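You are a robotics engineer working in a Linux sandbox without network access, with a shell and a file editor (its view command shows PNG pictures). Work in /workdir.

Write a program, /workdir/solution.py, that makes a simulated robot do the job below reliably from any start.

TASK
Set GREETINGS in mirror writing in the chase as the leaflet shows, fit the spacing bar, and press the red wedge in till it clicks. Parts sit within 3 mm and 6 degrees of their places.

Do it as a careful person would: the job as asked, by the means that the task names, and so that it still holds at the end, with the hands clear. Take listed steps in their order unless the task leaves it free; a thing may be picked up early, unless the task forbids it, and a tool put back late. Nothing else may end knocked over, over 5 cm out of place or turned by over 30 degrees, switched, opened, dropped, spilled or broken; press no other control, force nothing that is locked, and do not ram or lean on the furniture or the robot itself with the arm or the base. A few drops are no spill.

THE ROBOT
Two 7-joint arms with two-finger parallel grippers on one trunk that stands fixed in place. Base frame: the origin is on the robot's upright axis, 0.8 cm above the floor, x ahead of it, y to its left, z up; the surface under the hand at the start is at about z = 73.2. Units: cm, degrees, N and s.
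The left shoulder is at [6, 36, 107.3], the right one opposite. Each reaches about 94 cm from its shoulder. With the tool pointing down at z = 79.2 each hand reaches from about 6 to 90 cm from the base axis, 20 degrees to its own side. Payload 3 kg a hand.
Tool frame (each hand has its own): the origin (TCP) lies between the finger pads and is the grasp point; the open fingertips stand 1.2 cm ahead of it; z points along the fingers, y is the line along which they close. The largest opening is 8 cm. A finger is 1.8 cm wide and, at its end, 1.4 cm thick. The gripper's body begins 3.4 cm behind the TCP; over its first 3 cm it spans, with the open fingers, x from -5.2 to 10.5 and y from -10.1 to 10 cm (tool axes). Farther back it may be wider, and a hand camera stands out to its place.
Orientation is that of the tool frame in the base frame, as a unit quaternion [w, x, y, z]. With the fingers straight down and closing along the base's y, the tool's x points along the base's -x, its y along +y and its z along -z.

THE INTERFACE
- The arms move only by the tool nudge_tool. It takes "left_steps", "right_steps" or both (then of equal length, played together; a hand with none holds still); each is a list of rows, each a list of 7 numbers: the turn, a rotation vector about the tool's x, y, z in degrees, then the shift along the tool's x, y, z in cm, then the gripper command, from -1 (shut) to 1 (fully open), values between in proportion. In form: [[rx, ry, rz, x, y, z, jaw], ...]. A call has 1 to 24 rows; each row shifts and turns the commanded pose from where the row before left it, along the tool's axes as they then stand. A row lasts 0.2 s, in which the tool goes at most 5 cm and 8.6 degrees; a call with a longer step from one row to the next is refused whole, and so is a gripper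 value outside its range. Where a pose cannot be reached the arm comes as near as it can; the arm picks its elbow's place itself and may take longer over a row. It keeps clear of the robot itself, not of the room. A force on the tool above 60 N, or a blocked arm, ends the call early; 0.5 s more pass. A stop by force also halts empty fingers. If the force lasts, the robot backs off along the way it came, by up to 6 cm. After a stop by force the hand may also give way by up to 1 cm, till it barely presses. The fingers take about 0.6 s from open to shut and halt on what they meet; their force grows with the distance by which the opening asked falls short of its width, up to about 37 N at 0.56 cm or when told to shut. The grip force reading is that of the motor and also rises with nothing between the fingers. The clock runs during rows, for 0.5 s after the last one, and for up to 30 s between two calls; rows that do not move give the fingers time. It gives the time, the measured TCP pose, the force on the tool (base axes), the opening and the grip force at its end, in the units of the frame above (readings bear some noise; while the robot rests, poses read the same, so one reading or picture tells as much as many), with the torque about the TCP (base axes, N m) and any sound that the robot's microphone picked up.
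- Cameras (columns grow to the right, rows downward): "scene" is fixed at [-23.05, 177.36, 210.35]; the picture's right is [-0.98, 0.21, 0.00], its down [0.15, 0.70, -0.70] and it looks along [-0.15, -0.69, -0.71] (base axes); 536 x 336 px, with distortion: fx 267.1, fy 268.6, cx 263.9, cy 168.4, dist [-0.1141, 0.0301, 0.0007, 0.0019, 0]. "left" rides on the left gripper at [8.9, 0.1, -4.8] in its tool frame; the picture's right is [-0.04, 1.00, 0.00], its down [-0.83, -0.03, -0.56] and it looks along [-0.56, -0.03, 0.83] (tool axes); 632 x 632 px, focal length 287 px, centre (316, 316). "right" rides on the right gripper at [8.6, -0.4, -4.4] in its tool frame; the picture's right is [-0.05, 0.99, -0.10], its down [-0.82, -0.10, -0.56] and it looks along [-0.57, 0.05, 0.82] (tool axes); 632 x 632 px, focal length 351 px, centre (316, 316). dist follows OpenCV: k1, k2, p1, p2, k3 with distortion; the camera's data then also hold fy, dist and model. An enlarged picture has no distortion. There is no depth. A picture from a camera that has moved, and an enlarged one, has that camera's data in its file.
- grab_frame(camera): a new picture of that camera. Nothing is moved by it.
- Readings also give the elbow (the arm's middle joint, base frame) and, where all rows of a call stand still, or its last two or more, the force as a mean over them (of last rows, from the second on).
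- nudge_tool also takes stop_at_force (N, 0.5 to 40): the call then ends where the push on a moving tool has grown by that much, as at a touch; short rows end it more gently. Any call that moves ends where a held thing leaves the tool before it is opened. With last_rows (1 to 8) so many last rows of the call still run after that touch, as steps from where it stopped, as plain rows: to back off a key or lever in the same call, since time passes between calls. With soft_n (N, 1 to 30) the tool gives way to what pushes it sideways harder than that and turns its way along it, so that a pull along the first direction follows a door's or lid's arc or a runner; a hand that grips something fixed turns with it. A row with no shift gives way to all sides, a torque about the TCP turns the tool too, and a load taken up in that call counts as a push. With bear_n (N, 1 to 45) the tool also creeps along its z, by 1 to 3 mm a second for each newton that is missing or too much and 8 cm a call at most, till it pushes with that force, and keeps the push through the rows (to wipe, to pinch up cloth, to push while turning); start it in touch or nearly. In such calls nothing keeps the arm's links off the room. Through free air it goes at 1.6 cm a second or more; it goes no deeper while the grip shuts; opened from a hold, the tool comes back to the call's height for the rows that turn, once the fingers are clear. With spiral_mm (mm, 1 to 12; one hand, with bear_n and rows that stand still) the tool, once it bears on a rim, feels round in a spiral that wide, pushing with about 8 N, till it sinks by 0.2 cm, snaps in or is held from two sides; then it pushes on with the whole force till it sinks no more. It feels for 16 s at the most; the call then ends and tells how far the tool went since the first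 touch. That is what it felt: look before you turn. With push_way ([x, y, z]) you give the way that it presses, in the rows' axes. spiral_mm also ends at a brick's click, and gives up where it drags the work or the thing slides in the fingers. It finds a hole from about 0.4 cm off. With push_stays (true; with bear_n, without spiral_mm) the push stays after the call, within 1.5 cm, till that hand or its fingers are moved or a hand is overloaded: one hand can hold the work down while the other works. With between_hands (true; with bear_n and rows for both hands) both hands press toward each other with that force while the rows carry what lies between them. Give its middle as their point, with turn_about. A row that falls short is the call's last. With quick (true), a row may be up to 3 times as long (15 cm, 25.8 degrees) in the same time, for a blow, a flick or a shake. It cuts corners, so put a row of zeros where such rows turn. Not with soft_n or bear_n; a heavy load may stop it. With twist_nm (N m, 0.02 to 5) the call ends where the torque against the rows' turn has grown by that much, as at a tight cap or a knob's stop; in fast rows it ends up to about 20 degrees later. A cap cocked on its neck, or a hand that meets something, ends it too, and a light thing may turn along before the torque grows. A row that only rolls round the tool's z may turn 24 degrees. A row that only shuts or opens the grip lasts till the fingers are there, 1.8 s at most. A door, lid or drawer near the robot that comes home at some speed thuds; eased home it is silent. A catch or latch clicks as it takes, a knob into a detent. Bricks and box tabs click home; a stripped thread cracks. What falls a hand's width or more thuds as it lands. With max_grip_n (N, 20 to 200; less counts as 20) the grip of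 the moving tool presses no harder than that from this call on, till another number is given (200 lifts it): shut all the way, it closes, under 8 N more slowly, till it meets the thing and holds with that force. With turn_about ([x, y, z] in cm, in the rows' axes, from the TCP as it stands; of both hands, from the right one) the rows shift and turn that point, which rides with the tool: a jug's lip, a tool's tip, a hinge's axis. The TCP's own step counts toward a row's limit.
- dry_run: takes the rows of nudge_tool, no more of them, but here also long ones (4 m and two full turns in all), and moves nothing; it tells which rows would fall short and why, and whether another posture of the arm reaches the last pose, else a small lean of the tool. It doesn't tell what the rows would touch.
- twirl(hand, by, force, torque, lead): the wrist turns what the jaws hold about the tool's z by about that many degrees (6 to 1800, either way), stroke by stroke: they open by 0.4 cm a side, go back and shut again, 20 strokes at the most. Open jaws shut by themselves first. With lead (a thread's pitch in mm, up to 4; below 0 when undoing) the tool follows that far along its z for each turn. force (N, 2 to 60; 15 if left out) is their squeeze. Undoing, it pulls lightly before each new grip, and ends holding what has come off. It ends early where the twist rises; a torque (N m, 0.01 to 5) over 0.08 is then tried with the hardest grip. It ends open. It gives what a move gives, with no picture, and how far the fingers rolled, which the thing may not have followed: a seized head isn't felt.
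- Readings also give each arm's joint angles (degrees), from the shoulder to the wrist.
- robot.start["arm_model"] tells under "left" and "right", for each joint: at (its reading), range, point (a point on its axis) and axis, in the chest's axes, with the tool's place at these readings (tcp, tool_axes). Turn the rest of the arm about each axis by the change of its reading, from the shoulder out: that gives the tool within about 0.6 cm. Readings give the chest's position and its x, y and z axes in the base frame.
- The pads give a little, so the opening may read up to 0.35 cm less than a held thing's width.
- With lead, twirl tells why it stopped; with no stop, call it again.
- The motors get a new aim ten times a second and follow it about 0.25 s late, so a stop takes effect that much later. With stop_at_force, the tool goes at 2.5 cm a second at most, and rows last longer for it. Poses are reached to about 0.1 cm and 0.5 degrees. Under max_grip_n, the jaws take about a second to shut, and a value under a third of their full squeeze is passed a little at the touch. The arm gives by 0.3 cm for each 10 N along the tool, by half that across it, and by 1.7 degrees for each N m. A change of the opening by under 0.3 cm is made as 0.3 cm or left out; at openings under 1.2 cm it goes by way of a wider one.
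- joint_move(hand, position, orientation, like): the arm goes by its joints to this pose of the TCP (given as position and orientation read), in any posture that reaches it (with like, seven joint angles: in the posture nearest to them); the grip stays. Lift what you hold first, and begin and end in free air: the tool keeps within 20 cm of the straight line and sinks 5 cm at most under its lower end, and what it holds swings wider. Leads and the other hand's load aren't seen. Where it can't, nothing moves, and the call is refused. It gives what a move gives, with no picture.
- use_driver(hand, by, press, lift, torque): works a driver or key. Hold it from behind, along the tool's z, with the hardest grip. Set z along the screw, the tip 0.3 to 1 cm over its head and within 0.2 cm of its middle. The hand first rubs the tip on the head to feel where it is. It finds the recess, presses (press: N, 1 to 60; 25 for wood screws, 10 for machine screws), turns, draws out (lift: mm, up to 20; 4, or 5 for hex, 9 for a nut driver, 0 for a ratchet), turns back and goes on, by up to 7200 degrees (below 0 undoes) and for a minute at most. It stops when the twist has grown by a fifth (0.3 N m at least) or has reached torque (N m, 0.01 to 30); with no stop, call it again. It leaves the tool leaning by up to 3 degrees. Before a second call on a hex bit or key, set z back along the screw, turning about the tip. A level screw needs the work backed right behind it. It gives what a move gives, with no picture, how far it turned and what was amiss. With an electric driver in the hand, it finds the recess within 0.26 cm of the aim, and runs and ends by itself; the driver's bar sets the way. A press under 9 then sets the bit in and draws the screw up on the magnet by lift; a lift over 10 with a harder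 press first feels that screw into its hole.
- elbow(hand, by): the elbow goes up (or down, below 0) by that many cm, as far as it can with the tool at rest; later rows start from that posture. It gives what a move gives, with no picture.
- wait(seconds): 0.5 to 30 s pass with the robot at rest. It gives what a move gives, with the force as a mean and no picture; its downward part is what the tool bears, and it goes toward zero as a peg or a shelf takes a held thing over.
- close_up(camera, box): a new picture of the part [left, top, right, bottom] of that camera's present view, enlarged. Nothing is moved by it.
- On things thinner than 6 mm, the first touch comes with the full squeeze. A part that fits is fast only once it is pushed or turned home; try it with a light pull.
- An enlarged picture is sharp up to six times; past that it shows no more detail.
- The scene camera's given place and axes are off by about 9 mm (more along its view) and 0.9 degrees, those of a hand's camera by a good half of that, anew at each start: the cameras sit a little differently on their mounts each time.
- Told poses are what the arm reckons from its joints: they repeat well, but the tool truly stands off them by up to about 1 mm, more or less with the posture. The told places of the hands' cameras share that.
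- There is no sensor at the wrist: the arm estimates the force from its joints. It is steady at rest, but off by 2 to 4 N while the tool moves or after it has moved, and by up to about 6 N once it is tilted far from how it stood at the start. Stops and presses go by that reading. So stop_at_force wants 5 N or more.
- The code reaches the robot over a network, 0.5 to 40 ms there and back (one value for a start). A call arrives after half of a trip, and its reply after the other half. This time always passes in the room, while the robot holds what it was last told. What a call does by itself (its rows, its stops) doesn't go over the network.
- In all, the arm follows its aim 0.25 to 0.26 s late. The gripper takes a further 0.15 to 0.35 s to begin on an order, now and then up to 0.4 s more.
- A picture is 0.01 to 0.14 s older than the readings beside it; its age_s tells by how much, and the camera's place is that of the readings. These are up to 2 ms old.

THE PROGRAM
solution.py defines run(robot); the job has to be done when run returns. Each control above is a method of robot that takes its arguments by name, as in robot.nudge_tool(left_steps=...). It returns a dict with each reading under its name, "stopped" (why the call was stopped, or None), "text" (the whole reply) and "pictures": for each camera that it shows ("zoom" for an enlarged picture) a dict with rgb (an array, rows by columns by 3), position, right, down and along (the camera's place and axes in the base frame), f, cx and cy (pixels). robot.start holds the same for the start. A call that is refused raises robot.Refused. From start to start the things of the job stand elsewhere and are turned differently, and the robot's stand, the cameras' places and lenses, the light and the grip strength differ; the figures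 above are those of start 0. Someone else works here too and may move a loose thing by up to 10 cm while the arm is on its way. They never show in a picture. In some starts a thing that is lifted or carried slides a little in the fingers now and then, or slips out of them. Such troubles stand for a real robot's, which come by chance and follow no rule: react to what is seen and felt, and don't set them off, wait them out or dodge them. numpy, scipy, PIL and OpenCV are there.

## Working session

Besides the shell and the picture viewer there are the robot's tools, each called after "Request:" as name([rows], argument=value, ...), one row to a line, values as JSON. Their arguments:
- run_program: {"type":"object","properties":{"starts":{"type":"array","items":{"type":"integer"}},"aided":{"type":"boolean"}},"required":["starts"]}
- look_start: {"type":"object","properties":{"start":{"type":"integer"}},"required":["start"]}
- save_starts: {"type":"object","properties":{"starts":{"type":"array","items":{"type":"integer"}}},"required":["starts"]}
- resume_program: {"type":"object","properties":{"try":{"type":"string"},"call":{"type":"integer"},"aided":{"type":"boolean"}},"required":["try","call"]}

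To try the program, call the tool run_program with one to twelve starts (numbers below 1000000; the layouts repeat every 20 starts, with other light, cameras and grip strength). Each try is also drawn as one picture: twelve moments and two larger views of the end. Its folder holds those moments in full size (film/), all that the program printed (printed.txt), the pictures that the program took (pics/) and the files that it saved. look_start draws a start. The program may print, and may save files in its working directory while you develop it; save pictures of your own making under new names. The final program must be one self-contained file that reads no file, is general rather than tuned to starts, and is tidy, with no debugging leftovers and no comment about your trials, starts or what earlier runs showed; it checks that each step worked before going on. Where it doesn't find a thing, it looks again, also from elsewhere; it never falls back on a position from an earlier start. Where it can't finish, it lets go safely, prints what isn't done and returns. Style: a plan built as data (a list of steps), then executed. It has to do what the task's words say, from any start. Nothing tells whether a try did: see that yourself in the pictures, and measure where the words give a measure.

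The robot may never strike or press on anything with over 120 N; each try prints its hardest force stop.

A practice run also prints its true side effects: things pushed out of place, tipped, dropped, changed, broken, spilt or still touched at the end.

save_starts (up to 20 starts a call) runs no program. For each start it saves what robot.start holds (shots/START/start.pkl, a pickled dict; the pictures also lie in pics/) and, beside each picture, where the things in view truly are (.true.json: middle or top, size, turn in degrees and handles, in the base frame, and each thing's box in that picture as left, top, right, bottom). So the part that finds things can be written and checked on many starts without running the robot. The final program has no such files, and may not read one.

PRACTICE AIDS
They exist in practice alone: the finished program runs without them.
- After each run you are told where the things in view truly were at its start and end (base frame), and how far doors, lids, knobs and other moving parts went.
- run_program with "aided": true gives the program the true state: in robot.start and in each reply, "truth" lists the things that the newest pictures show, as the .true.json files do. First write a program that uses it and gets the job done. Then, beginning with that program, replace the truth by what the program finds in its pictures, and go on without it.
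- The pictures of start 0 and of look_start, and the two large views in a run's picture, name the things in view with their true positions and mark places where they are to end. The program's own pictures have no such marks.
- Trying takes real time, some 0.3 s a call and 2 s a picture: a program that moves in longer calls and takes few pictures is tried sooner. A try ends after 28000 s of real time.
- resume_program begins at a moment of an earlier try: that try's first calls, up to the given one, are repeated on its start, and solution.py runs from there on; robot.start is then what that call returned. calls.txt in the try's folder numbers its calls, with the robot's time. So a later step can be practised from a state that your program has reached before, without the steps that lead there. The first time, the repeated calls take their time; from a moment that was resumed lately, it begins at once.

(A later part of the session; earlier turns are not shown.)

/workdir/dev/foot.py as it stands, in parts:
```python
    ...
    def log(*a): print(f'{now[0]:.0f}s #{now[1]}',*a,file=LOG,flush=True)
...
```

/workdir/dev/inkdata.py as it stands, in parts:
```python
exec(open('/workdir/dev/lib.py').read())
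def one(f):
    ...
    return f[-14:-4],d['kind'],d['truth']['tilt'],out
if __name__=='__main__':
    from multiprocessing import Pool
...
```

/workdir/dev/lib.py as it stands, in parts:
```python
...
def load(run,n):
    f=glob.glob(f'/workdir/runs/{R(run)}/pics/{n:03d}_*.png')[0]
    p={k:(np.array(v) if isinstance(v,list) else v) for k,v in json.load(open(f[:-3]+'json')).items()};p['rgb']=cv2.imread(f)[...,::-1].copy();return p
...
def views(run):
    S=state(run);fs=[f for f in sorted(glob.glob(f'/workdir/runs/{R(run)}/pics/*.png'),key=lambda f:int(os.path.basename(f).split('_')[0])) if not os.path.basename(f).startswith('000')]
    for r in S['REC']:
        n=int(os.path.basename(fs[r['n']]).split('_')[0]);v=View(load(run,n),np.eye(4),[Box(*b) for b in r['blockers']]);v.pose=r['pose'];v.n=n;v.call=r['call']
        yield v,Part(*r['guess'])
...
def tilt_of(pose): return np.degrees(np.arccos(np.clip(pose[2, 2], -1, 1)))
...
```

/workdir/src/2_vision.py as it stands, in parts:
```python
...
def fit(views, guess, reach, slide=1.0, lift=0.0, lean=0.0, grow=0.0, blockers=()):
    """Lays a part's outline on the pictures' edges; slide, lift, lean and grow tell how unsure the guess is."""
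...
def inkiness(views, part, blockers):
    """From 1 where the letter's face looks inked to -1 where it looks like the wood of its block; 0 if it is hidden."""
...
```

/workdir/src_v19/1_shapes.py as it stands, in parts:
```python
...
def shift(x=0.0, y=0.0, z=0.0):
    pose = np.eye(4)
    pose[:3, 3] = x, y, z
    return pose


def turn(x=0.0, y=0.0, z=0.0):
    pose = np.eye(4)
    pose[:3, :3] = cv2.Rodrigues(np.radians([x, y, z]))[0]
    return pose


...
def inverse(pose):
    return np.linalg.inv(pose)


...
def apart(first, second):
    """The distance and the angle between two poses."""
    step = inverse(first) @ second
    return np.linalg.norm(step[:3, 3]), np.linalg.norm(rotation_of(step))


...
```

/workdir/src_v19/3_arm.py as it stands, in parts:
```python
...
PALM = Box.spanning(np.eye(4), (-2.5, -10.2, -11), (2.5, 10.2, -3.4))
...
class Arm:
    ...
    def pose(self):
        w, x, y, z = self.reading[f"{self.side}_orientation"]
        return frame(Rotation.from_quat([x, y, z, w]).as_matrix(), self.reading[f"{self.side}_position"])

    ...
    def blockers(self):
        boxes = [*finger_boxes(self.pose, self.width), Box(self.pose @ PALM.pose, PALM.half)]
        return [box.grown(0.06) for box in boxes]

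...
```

View /workdir/out/a.png

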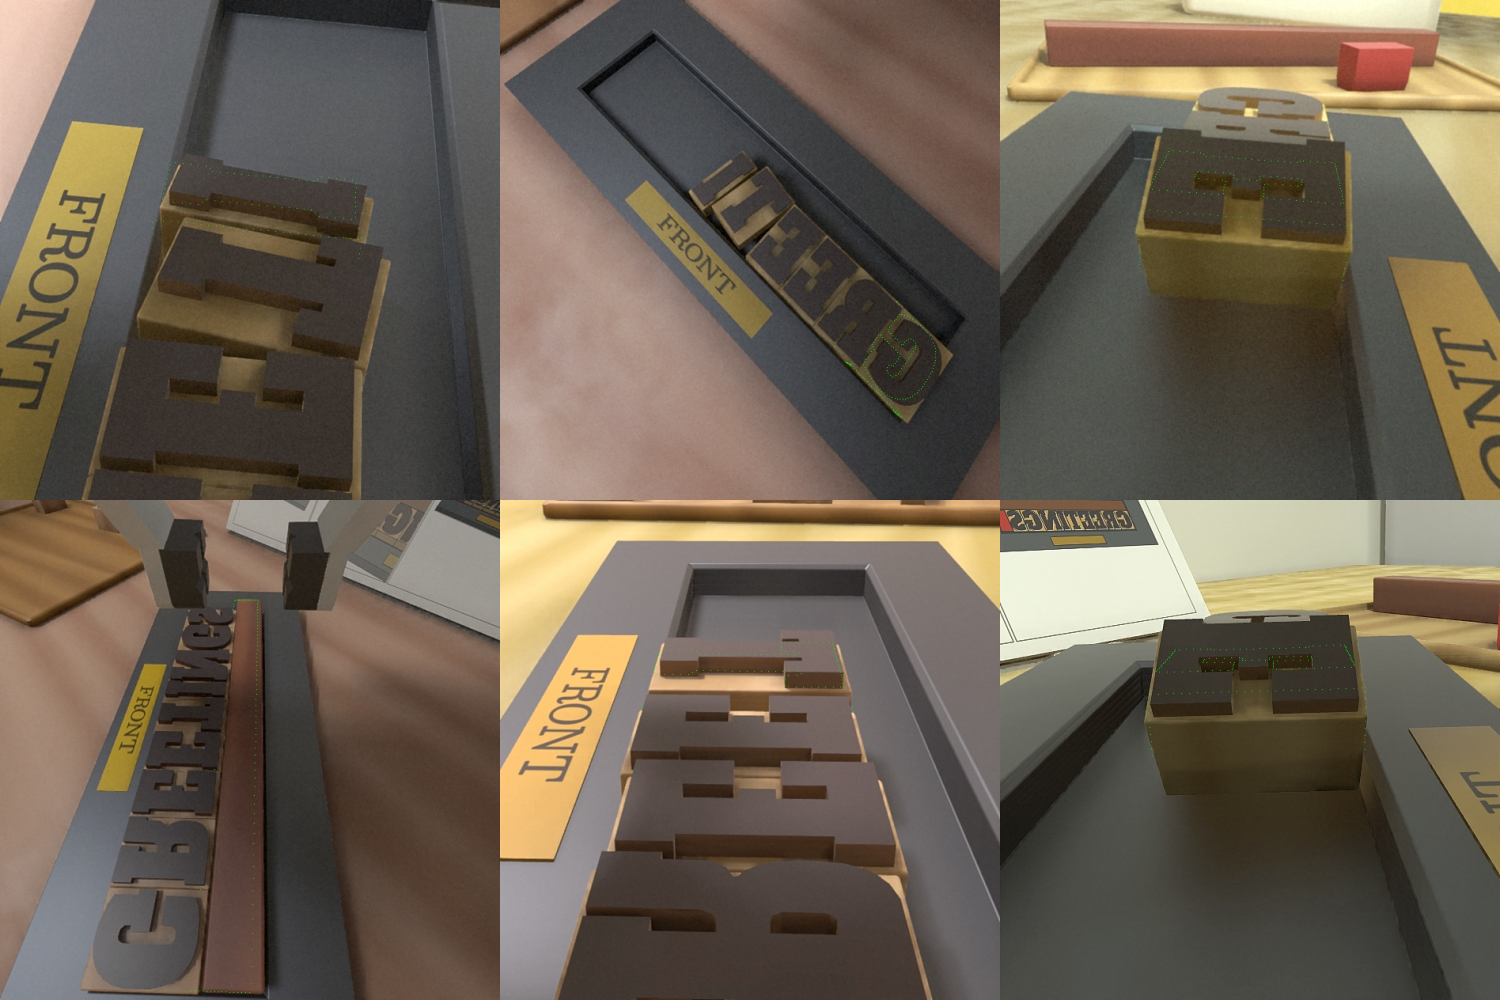

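```bash
cd /workdir && show(){ awk -v a=$2 -v b=$3 '{n=substr($2,2)+0} n>=a && n<=b' runs/$1/log.txt | grep -v "chase m" | cut -c1-150; awk -v a=$2 -v b=$4 '$1>=a+2 && $1<=b {print $1,$9,$10,$11,"|",$24,$25,$26,"||",$20,$21,$22,"|",$27,$28,$29}' runs/$1/joints.txt; echo; }; show 023_start91 100 131 113; show 023_start99 120 151 133; show 023_start93 203 233 215;  show 023_start82 219 230 230
```

```text
173s #102  pick E left final q-0 tilt-0 lie0>0 cost 0.6 True [64.5  17.66 77.35] w 3.32
177s #105   load m0.89 [-0.76 -0.01  0.68] 29.0 truth err [-0.01 -0.19 -0.35] -0.8 tilt 0
189s #115  SEAT E 0.45 [ 0.41 -0.28] -0.2 m0.72 v0.79 c0.01 OFF
189s #115 TROUBLE the E does not sit in its place
200s #122  SEAT G 0.45 [-0.01  0.02] -0.0 m0.84 v0.71 c0.55 
200s #122  SEAT R 0.45 [ 0.01 -0.01] -0.0 m0.92 v1.00 c0.62 
200s #122  next E 0.45 [ 0.2  -0.12] 0.1 m0.71 v0.74 c0.02 
200s #122 == set letter 3, E
200s #122   LOOKFOR E True [ 64.06 -10.54  77.76]
203s #124   scan 13 nothing
216s #131   FALLEN E 4 [ 64.   -10.19   2.31] lie 29 moved 0.4 truth err [ 0.    0.01 -0.03] 0.1 tilt 29
102 64.45 17.59 78.57 | -0.3 1.2 0.1 || 44.03 -43.95 98.53 | 0.5 -0.4 -0.1
103 64.14 -9.7 81.06 | -1.2 -0.3 -0.4 || 44.02 -43.95 98.54 | 0.2 -0.1 0.0
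106 63.88 -8.8 80.71 | 1.5 1.0 0.4 || 44.02 -43.92 98.54 | 0.0 -0.1 -0.5
107 64.01 -8.78 80.8 | 0.9 0.3 -0.5 || 44.01 -43.95 98.55 | 0.1 -0.2 -0.4
108 63.97 -8.69 80.78 | 0.4 0.5 -0.2 || 44.02 -43.95 98.54 | -0.2 -0.1 -0.6
109 63.88 -8.7 78.16 | -0.4 0.8 -0.2 || 44.01 -43.94 98.55 | -0.2 0.0 -0.6
110 63.76 -9.53 78.14 | 2.5 4.5 -0.4 || 44.01 -43.94 98.55 | -0.2 -0.1 -0.7
111 63.76 -9.53 78.1 | 1.4 5.0 2.8 || 44.01 -43.93 98.55 | -0.2 0.0 -0.5
112 63.76 -9.52 78.09 | 0.9 2.1 -0.2 || 44.01 -43.94 98.55 | -0.2 0.0 -0.6
113 63.65 -9.57 82.47 | 1.7 0.6 -0.5 || 44.01 -43.94 98.54 | 0.0 0.1 -0.6

200s #121  pick E right final q-0 tilt-6 lie0>0 cost 2.0 True [74.06  5.56 77.12] w 3.26
204s #124   load m0.92 [-0.52  0.07  0.7 ] 34.6 truth err [ 0.    0.24 -0.25] 0.3 tilt 0
212s #130   STOPPED stopped in row 7 (right hand): the force on the tool changed by as muc [0.9, -0.2, 0.3] [-0.5, 0.8, 1.4]
217s #135  SEAT E 0.45 [-0.11  0.11] 1.4 m0.54 v0.79 c0.03 OFF
217s #135 TROUBLE the E does not sit in its place
226s #142  SEAT G 0.45 [ 0.01 -0.01] -0.0 m0.86 v0.60 c0.49 
226s #142  SEAT R 0.45 [ 0.02 -0.02] -0.1 m0.92 v1.00 c0.40 
226s #142  next E 0.45 [0.15 0.04] -0.4 m0.59 v0.74 c0.01 
226s #142 == set letter 3, E
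226s #142   LOOKFOR E True [ 64.36 -24.15  77.51]
228s #144   scan 13 nothing
241s #151   FALLEN E 4 [ 64.16 -23.79   2.3 ] lie 33 moved 0.4 truth err [-0.04  0.01 -0.02] -0.7 tilt 33
122 44.12 43.89 98.55 | -0.4 -0.3 0.7 || 64.27 -23.15 80.85 | 1.5 -1.4 1.3
126 44.1 43.94 98.55 | 0.1 -1.6 1.7 || 63.93 -22.46 80.48 | 0.0 -1.1 -0.6
127 44.1 43.94 98.55 | -0.2 -1.0 1.4 || 63.97 -22.56 80.46 | 0.6 -1.2 -0.3
128 44.11 43.92 98.55 | 0.1 -0.8 1.6 || 63.93 -22.55 80.53 | -0.7 -1.4 -0.5
129 44.1 43.92 98.55 | -0.1 -1.3 0.8 || 64.01 -22.51 77.96 | -0.3 -1.5 1.1
130 44.11 43.92 98.55 | 0.9 -0.2 0.3 || 63.8 -22.99 77.99 | -0.5 0.8 1.4
131 44.1 43.94 98.54 | 0.8 -0.2 0.1 || 63.82 -23.03 77.79 | -3.5 6.0 2.7
132 44.11 43.92 98.55 | 0.9 -0.1 0.2 || 63.81 -23.0 77.8 | -0.4 -1.3 1.0
133 44.11 43.92 98.55 | 0.9 -0.1 0.2 || 63.87 -23.54 82.11 | -0.2 -1.2 0.3

316s #204  pick T right final q180 tilt-0 lie0>0 cost 0.5 True [54.41 -1.65 76.01] w 3.15
320s #207   load m0.86 [-0.79 -0.08  0.77] 28.6 truth err [ 0.08  0.3  -0.3 ] -0.3 tilt 0
328s #212   STOPPED stopped in row 6 (right hand): the force on the tool changed by as muc [2.0, -0.1, 1.7] [1.5, 3.4, -0.6]
330s #213   STOPPED stopped in row 4 (right hand): the force on the tool changed by as muc [1.8, 0.0, 1.7] [0.3, 2.8, 0.6]
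333s #217  SEAT T 0.45 [-0.2   0.09] 0.2 m0.64 v0.55 c-0.14 OFF
333s #217 TROUBLE the T does not sit in its place
342s #223  SEAT G 0.45 [-0.02 -0.01] 0.3 m0.82 v0.62 c0.36 
342s #223  SEAT R 0.45 [ 0.   -0.01] -0.2 m0.90 v1.00 c0.40 
342s #223  SEAT E 0.45 [-0.   0.1] -0.9 m0.80 v1.00 c0.39 
342s #223  SEAT E 0.45 [-0.04 -0.01] -0.3 m0.86 v1.00 c0.37 
342s #223  next T 0.45 [ 0.07 -0.13] 0.8 m0.59 v0.80 c0.01 
342s #223 == set letter 5, T
342s #223   LOOKFOR T True [ 70.98 -20.08  76.8 ]
344s #225   scan 13 T T truth err [ 0.17  0.11 -0.25] 0.4 tilt 0
357s #232   FALLEN T 4 [ 70.79 -19.11   1.83] lie 1 moved 1.0 truth err [0.09 0.09 0.05] 0.5 tilt 0
205 44.04 43.95 97.65 | 1.7 0.1 1.6 || 71.04 -19.16 80.15 | -1.7 -0.4 -1.1
208 44.05 43.93 97.65 | 1.8 0.3 1.8 || 71.17 -20.33 79.82 | -0.8 1.0 0.2
209 44.03 43.95 97.65 | 1.9 0.2 1.7 || 71.33 -20.13 79.92 | -0.5 -1.0 -1.3
210 44.03 43.95 97.66 | 2.0 0.2 1.7 || 71.29 -20.18 79.9 | -0.3 -0.5 -0.6
211 44.03 43.95 97.65 | 2.0 0.0 1.8 || 71.31 -20.29 77.35 | 0.0 -1.1 2.2
212 44.04 43.95 97.65 | 2.0 -0.1 1.7 || 70.98 -20.52 77.39 | 1.5 3.4 -0.6
213 44.03 43.96 97.65 | 1.8 0.0 1.7 || 70.99 -20.53 77.33 | 0.3 2.8 0.6
214 44.03 43.94 97.65 | 1.9 0.1 1.7 || 70.96 -20.63 77.36 | 0.2 -0.6 0.8
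215 44.03 43.95 97.65 | 2.2 0.3 1.6 || 70.92 -20.61 81.83 | 0.1 1.3 -0.1

335s #219  pick I right final q-0 tilt-6 lie0>0 cost 3.4 True [78.92 -1.12 76.34] w 3.15
338s #222   load m0.93 [ 0.22 -0.01  0.3 ] 0.5 truth err [0.   0.02 0.04] 0.5 tilt 0
223 44.19 44.13 97.67 | 0.4 -0.6 -0.1 || 67.13 -15.87 79.79 | 0.3 -0.2 0.0
224 44.19 44.13 97.67 | 0.4 -0.6 -0.1 || 67.24 -15.89 79.78 | -1.0 -0.3 -0.4
225 44.18 44.14 97.67 | 0.4 -0.5 -0.2 || 67.11 -15.81 79.79 | -1.4 -1.0 0.6
226 44.18 44.13 97.67 | 0.5 -0.7 -0.2 || 67.19 -15.87 77.2 | -0.8 -0.4 0.2
227 44.19 44.13 97.67 | 0.4 -0.6 -0.2 || 66.48 -16.44 77.15 | 3.0 0.0 0.6
228 44.19 44.13 97.67 | 0.5 -0.8 -0.3 || 66.49 -16.42 77.02 | 2.9 -1.2 2.0
229 44.19 44.13 97.67 | 0.5 -0.5 -0.3 || 66.41 -16.4 76.93 | 1.3 0.1 0.1
230 44.19 44.13 97.67 | 0.7 -0.5 -0.6 || 66.44 -16.39 81.42 | -0.7 -0.8 -0.6
```

```bash
cd /workdir && cat > dev/loaddata.py <<'E'
exec(open('/workdir/dev/lib.py').read())
import re
def one(d):
    run=os.path.basename(d);out=[]
    L={int(l.split()[1][1:]):l for l in open(d+'/log.txt') if '  load ' in l}
    for v,g in views(run):
        if v.call not in L or not g.solid or g.kind=='chase': continue
        l=L[v.call]
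        palm=v.blockers[6];tool=palm.pose@inverse(PALM.pose);rel=inverse(tool)@g.pose
        C=[]
        for along,down,swing in itertools.product((0,-.4,.4),(0,.3,.6),(0,-8,8,-16,16,-28,28)):
            slid=tool@shift(along,0,down+1)@turn(y=swing)@shift(z=-1)@rel
            s=fit([v],replace(g,pose=slid),.2,slide=.5,lift=.5,lean=10)
            C.append(dict(start=(along,down,swing),m=s.match,n=len(s.hits),ink=inkiness([v],s.part,[]),c=s.contrast,pose=s.part.pose))
        out.append(dict(run=run,call=v.call,kind=g.kind,scale=g.scale,guess=g.pose,tool=tool,C=C,tilt=int(l.split()[-1]),line=l))
    return out
if __name__=='__main__':
    from multiprocessing import Pool
    cv2.setNumThreads(1)
    ds=sorted(glob.glob('/workdir/runs/017*')+glob.glob('/workdir/runs/020*')+glob.glob('/workdir/runs/023*'))
    pickle.dump(sum(Pool(2).map(one,ds,1),[]),open('/tmp/load.pkl','wb'))
E
time OMP_NUM_THREADS=1 python3 dev/loaddata.py; cat > /tmp/t.py <<'E'
exec(open('/workdir/dev/lib.py').read())
D=pickle.load(open('/tmp/load.pkl','rb'));print(len(D))
for d in D:
    z=d['C'][0];far=[c for c in d['C'] if apart(c['pose'],z['pose'])[1]>4 or apart(c['pose'],z['pose'])[0]>.2]
    b=max(far,key=lambda c:c['m']) if far else z
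    if far and (b['m']>z['m']-.02) or d['tilt']>2:
        f=lambda c:f"m{c['m']:.2f} n{c['n']} i{c['ink']:.1f} c{c['c']:.2f} t{tilt_of(c['pose']):.0f} d{apart(c['pose'],d['guess'])[0]:.2f}"
        print(d['run'][1:].replace('_start','/'),d['call'],d['kind'],'true',d['tilt'],'|',f(z),'|',f(b))
E
python3 /tmp/t.py | head -70
```

```text
486
17/42 324 bar true 0 | m0.93 n131 i0.0 c0.13 t2 d0.26 | m0.91 n125 i0.0 c0.06 t1 d0.43
17/42 344 wedge true 0 | m1.00 n84 i0.0 c0.48 t0 d0.13 | m0.98 n33 i0.0 c0.07 t27 d0.65
17/44 75 G true 0 | m0.42 n215 i1.0 c0.01 t3 d0.22 | m0.89 n215 i1.0 c0.42 t1 d0.50
17/45 353 bar true 0 | m0.94 n102 i0.0 c0.31 t1 d0.32 | m0.92 n96 i0.0 c0.38 t7 d0.69
17/45 374 wedge true 0 | m1.00 n84 i0.0 c0.40 t0 d0.06 | m0.98 n60 i0.0 c0.00 t26 d0.54
17/46 417 wedge true 0 | m0.98 n83 i0.0 c0.29 t0 d0.12 | m0.97 n61 i0.0 c0.00 t29 d0.65
17/47 314 bar true 0 | m0.95 n95 i0.0 c0.56 t2 d0.26 | m0.96 n95 i0.0 c0.55 t4 d0.53
17/48 80 R true 0 | m0.68 n209 i1.0 c0.34 t3 d0.24 | m0.93 n209 i1.0 c0.73 t0 d0.23
17/48 103 E true 1 | m0.90 n185 i1.0 c0.83 t1 d0.26 | m0.90 n77 i1.0 c0.00 t28 d0.89
17/48 127 E true 1 | m0.73 n196 i1.0 c-0.01 t1 d0.11 | m0.89 n194 i1.0 c0.83 t1 d0.35
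17/48 257 bar true 0 | m0.94 n103 i0.0 c0.30 t0 d0.12 | m0.95 n105 i0.0 c0.43 t1 d0.48
17/48 294 wedge true 0 | m0.89 n75 i0.0 c0.27 t3 d0.10 | m0.95 n92 i0.0 c0.02 t27 d0.63
17/49 229 T true 0 | m0.84 n180 i1.0 c0.64 t0 d0.13 | m0.82 n169 i1.0 c0.02 t29 d1.24
17/49 251 I true 0 | m0.81 n139 i1.0 c0.89 t2 d0.02 | m0.93 n116 i0.0 c0.00 t24 d0.89
17/50 279 bar true 0 | m0.96 n70 i0.0 c0.40 t0 d0.01 | m0.96 n72 i0.0 c0.38 t0 d0.32
17/52 129 E true 0 | m0.91 n183 i1.0 c0.65 t0 d0.05 | m0.90 n93 i1.0 c0.37 t31 d0.98
17/52 172 I true 0 | m0.78 n127 i1.0 c0.64 t3 d0.46 | m0.92 n130 i1.0 c0.59 t1 d0.09
17/52 262 bar true 0 | m0.97 n80 i0.0 c0.48 t0 d0.05 | m0.97 n79 i0.0 c0.47 t1 d0.40
17/52 283 wedge true 0 | m1.00 n83 i0.0 c0.29 t0 d0.05 | m1.00 n56 i0.0 c0.00 t28 d0.64
17/53 55 G true 1 | m0.68 n216 i0.6 c0.03 t2 d0.14 | m0.90 n204 i1.0 c0.56 t1 d0.40
17/53 199 T true 0 | m0.88 n192 i1.0 c0.56 t0 d0.08 | m0.88 n174 i1.0 c0.03 t27 d0.94
17/53 344 wedge true 0 | m1.00 n84 i0.0 c0.50 t0 d0.01 | m0.99 n58 i0.0 c0.00 t26 d0.58
17/54 204 I true 0 | m0.88 n144 i1.0 c0.54 t0 d0.08 | m0.86 n146 i1.0 c0.52 t6 d0.86
17/55 216 E true 1 | m0.88 n202 i1.0 c0.69 t0 d0.07 | m0.87 n206 i1.0 c0.02 t32 d0.79
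17/55 435 wedge true 0 | m1.00 n85 i0.0 c0.39 t0 d0.17 | m0.98 n61 i0.0 c0.00 t30 d0.62
20/80 399 wedge true 0 | m1.00 n85 i0.0 c0.39 t0 d0.10 | m0.99 n61 i0.0 c0.00 t28 d0.58
20/80 414 wedge true 0 | m1.00 n84 i0.0 c0.45 t0 d0.04 | m0.99 n60 i0.0 c0.01 t28 d0.61
20/80 436 wedge true 0 | m1.00 n85 i0.0 c0.42 t1 d0.05 | m0.99 n59 i0.0 c0.01 t28 d0.66
20/80 443 wedge true 0 | m1.00 n85 i0.0 c0.41 t0 d0.05 | m0.98 n60 i0.0 c0.00 t29 d0.57
20/80 451 wedge true 0 | m1.00 n85 i0.0 c0.45 t0 d0.04 | m0.98 n61 i0.0 c0.01 t28 d0.59
20/80 473 wedge true 0 | m0.98 n83 i0.0 c0.36 t0 d0.07 | m0.98 n58 i0.0 c0.00 t28 d0.70
20/80 480 wedge true 0 | m0.99 n82 i0.0 c0.35 t0 d0.03 | m0.99 n59 i0.0 c0.01 t28 d0.61
20/80 488 wedge true 0 | m1.00 n83 i0.0 c0.46 t0 d0.02 | m1.00 n58 i0.0 c0.00 t28 d0.61
20/80 510 wedge true 0 | m1.00 n84 i0.0 c0.38 t0 d0.05 | m0.98 n61 i0.0 c0.00 t28 d0.63
20/80 550 wedge true 16 | m1.00 n99 i0.0 c0.61 t15 d0.25 | m1.00 n25 i0.0 c0.56 t0 d0.18
20/80 568 wedge true 0 | m0.57 n60 i0.0 c-0.02 t2 d0.08 | m1.00 n64 i0.0 c0.44 t0 d0.31
20/80 617 wedge true 0 | m1.00 n84 i0.0 c0.36 t0 d0.06 | m0.98 n60 i0.0 c0.01 t28 d0.61
20/81 161 E true 1 | m0.64 n181 i0.7 c0.03 t5 d0.04 | m0.93 n183 i1.0 c0.50 t1 d0.32
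20/81 204 T true 0 | m0.63 n191 i0.1 c-0.00 t0 d0.09 | m0.91 n187 i1.0 c0.65 t0 d0.35
20/83 406 bar true 0 | m0.97 n83 i0.0 c0.34 t1 d0.09 | m0.97 n83 i0.0 c0.34 t1 d0.41
20/83 427 wedge true 0 | m1.00 n84 i0.0 c0.26 t0 d0.07 | m0.99 n59 i0.0 c0.00 t26 d0.64
20/84 296 I true 0 | m0.73 n137 i1.0 c0.00 t23 d0.74 | m0.87 n141 i1.0 c0.42 t1 d0.31
20/84 425 bar true 0 | m0.94 n88 i0.0 c0.64 t1 d0.07 | m0.96 n85 i0.0 c0.61 t1 d0.27
20/85 381 bar true 0 | m0.79 n128 i0.0 c0.51 t2 d0.21 | m0.94 n13 i0.0 c0.00 t29 d0.94
20/85 400 wedge true 0 | m1.00 n84 i0.0 c0.13 t0 d0.03 | m0.98 n35 i0.0 c0.11 t26 d0.55
20/86 259 I true 0 | m0.90 n153 i1.0 c0.42 t2 d0.10 | m0.92 n103 i0.0 c0.00 t27 d0.51
20/86 388 bar true 0 | m0.97 n74 i0.0 c0.77 t1 d0.09 | m0.97 n72 i0.0 c0.78 t3 d0.40
20/87 99 R true 0 | m0.74 n210 i1.0 c-0.03 t6 d0.27 | m0.92 n206 i1.0 c0.52 t0 d0.38
20/87 269 G true 0 | m0.70 n219 i0.4 c0.03 t2 d0.11 | m0.88 n219 i1.0 c0.53 t1 d0.35
20/87 347 wedge true 0 | m1.00 n84 i0.0 c0.45 t0 d0.02 | m0.99 n59 i0.0 c0.01 t30 d0.60
20/88 103 E true 0 | m0.88 n200 i1.0 c0.69 t0 d0.06 | m0.87 n198 i1.0 c0.01 t30 d0.66
20/88 262 bar true 0 | m0.95 n86 i0.0 c0.53 t2 d0.14 | m0.95 n89 i0.0 c0.57 t1 d0.33
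20/88 281 wedge true 0 | m1.00 n54 i0.0 c0.41 t0 d0.02 | m1.00 n52 i0.0 c0.01 t28 d0.92
20/89 247 I true 0 | m0.91 n140 i1.0 c0.53 t0 d0.16 | m0.90 n118 i0.0 c0.00 t27 d1.28
20/89 398 bar true 0 | m0.94 n78 i0.0 c0.69 t0 d0.05 | m0.94 n77 i0.0 c0.72 t0 d0.34
23/82 137 E true 1 | m0.73 n216 i1.0 c0.00 t2 d0.08 | m0.91 n216 i1.0 c0.70 t2 d0.42
23/82 403 bar true 0 | m0.93 n126 i0.0 c-0.00 t0 d0.10 | m0.94 n126 i0.0 c0.18 t1 d0.40
23/90 105 E true 0 | m0.89 n193 i1.0 c0.77 t0 d0.09 | m0.89 n191 i1.0 c0.03 t31 d1.08
23/90 304 wedge true 0 | m0.98 n83 i0.0 c0.57 t0 d0.05 | m0.98 n60 i0.0 c0.01 t29 d0.61
23/91 105 E true 0 | m0.87 n206 i1.0 c1.00 t0 d0.02 | m0.89 n72 i0.0 c0.03 t29 d0.86
23/91 167 E true 0 | m0.88 n214 i1.0 c1.02 t1 d0.03 | m0.91 n72 i0.9 c-0.00 t26 d0.84
23/91 323 bar true 0 | m0.97 n70 i0.0 c0.55 t0 d0.03 | m0.98 n70 i0.0 c0.55 t0 d0.33
23/91 345 wedge true 0 | m0.98 n81 i0.0 c0.16 t0 d0.04 | m0.99 n59 i0.0 c0.01 t25 d0.62
23/92 147 E true 0 | m0.91 n184 i1.0 c0.41 t0 d0.05 | m0.90 n186 i1.0 c0.00 t32 d1.39
23/92 281 bar true 0 | m0.96 n62 i0.0 c0.54 t0 d0.05 | m0.97 n63 i0.0 c0.53 t1 d0.48
23/92 309 wedge true 0 | m0.99 n85 i0.0 c0.37 t1 d0.07 | m0.97 n63 i0.0 c0.01 t26 d0.53
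23/93 207 T true 0 | m0.85 n175 i1.0 c0.57 t0 d0.14 | m0.86 n155 i1.0 c0.01 t29 d1.01
23/94 123 E true 0 | m0.89 n215 i1.0 c0.91 t0 d0.04 | m0.87 n201 i1.0 c0.02 t31 d1.21
23/94 277 bar true 0 | m0.99 n63 i0.0 c0.49 t0 d0.08 | m0.99 n62 i0.0 c0.43 t3 d0.41
real	4m58.725s
user	9m37.451s
sys	0m1.393s
```

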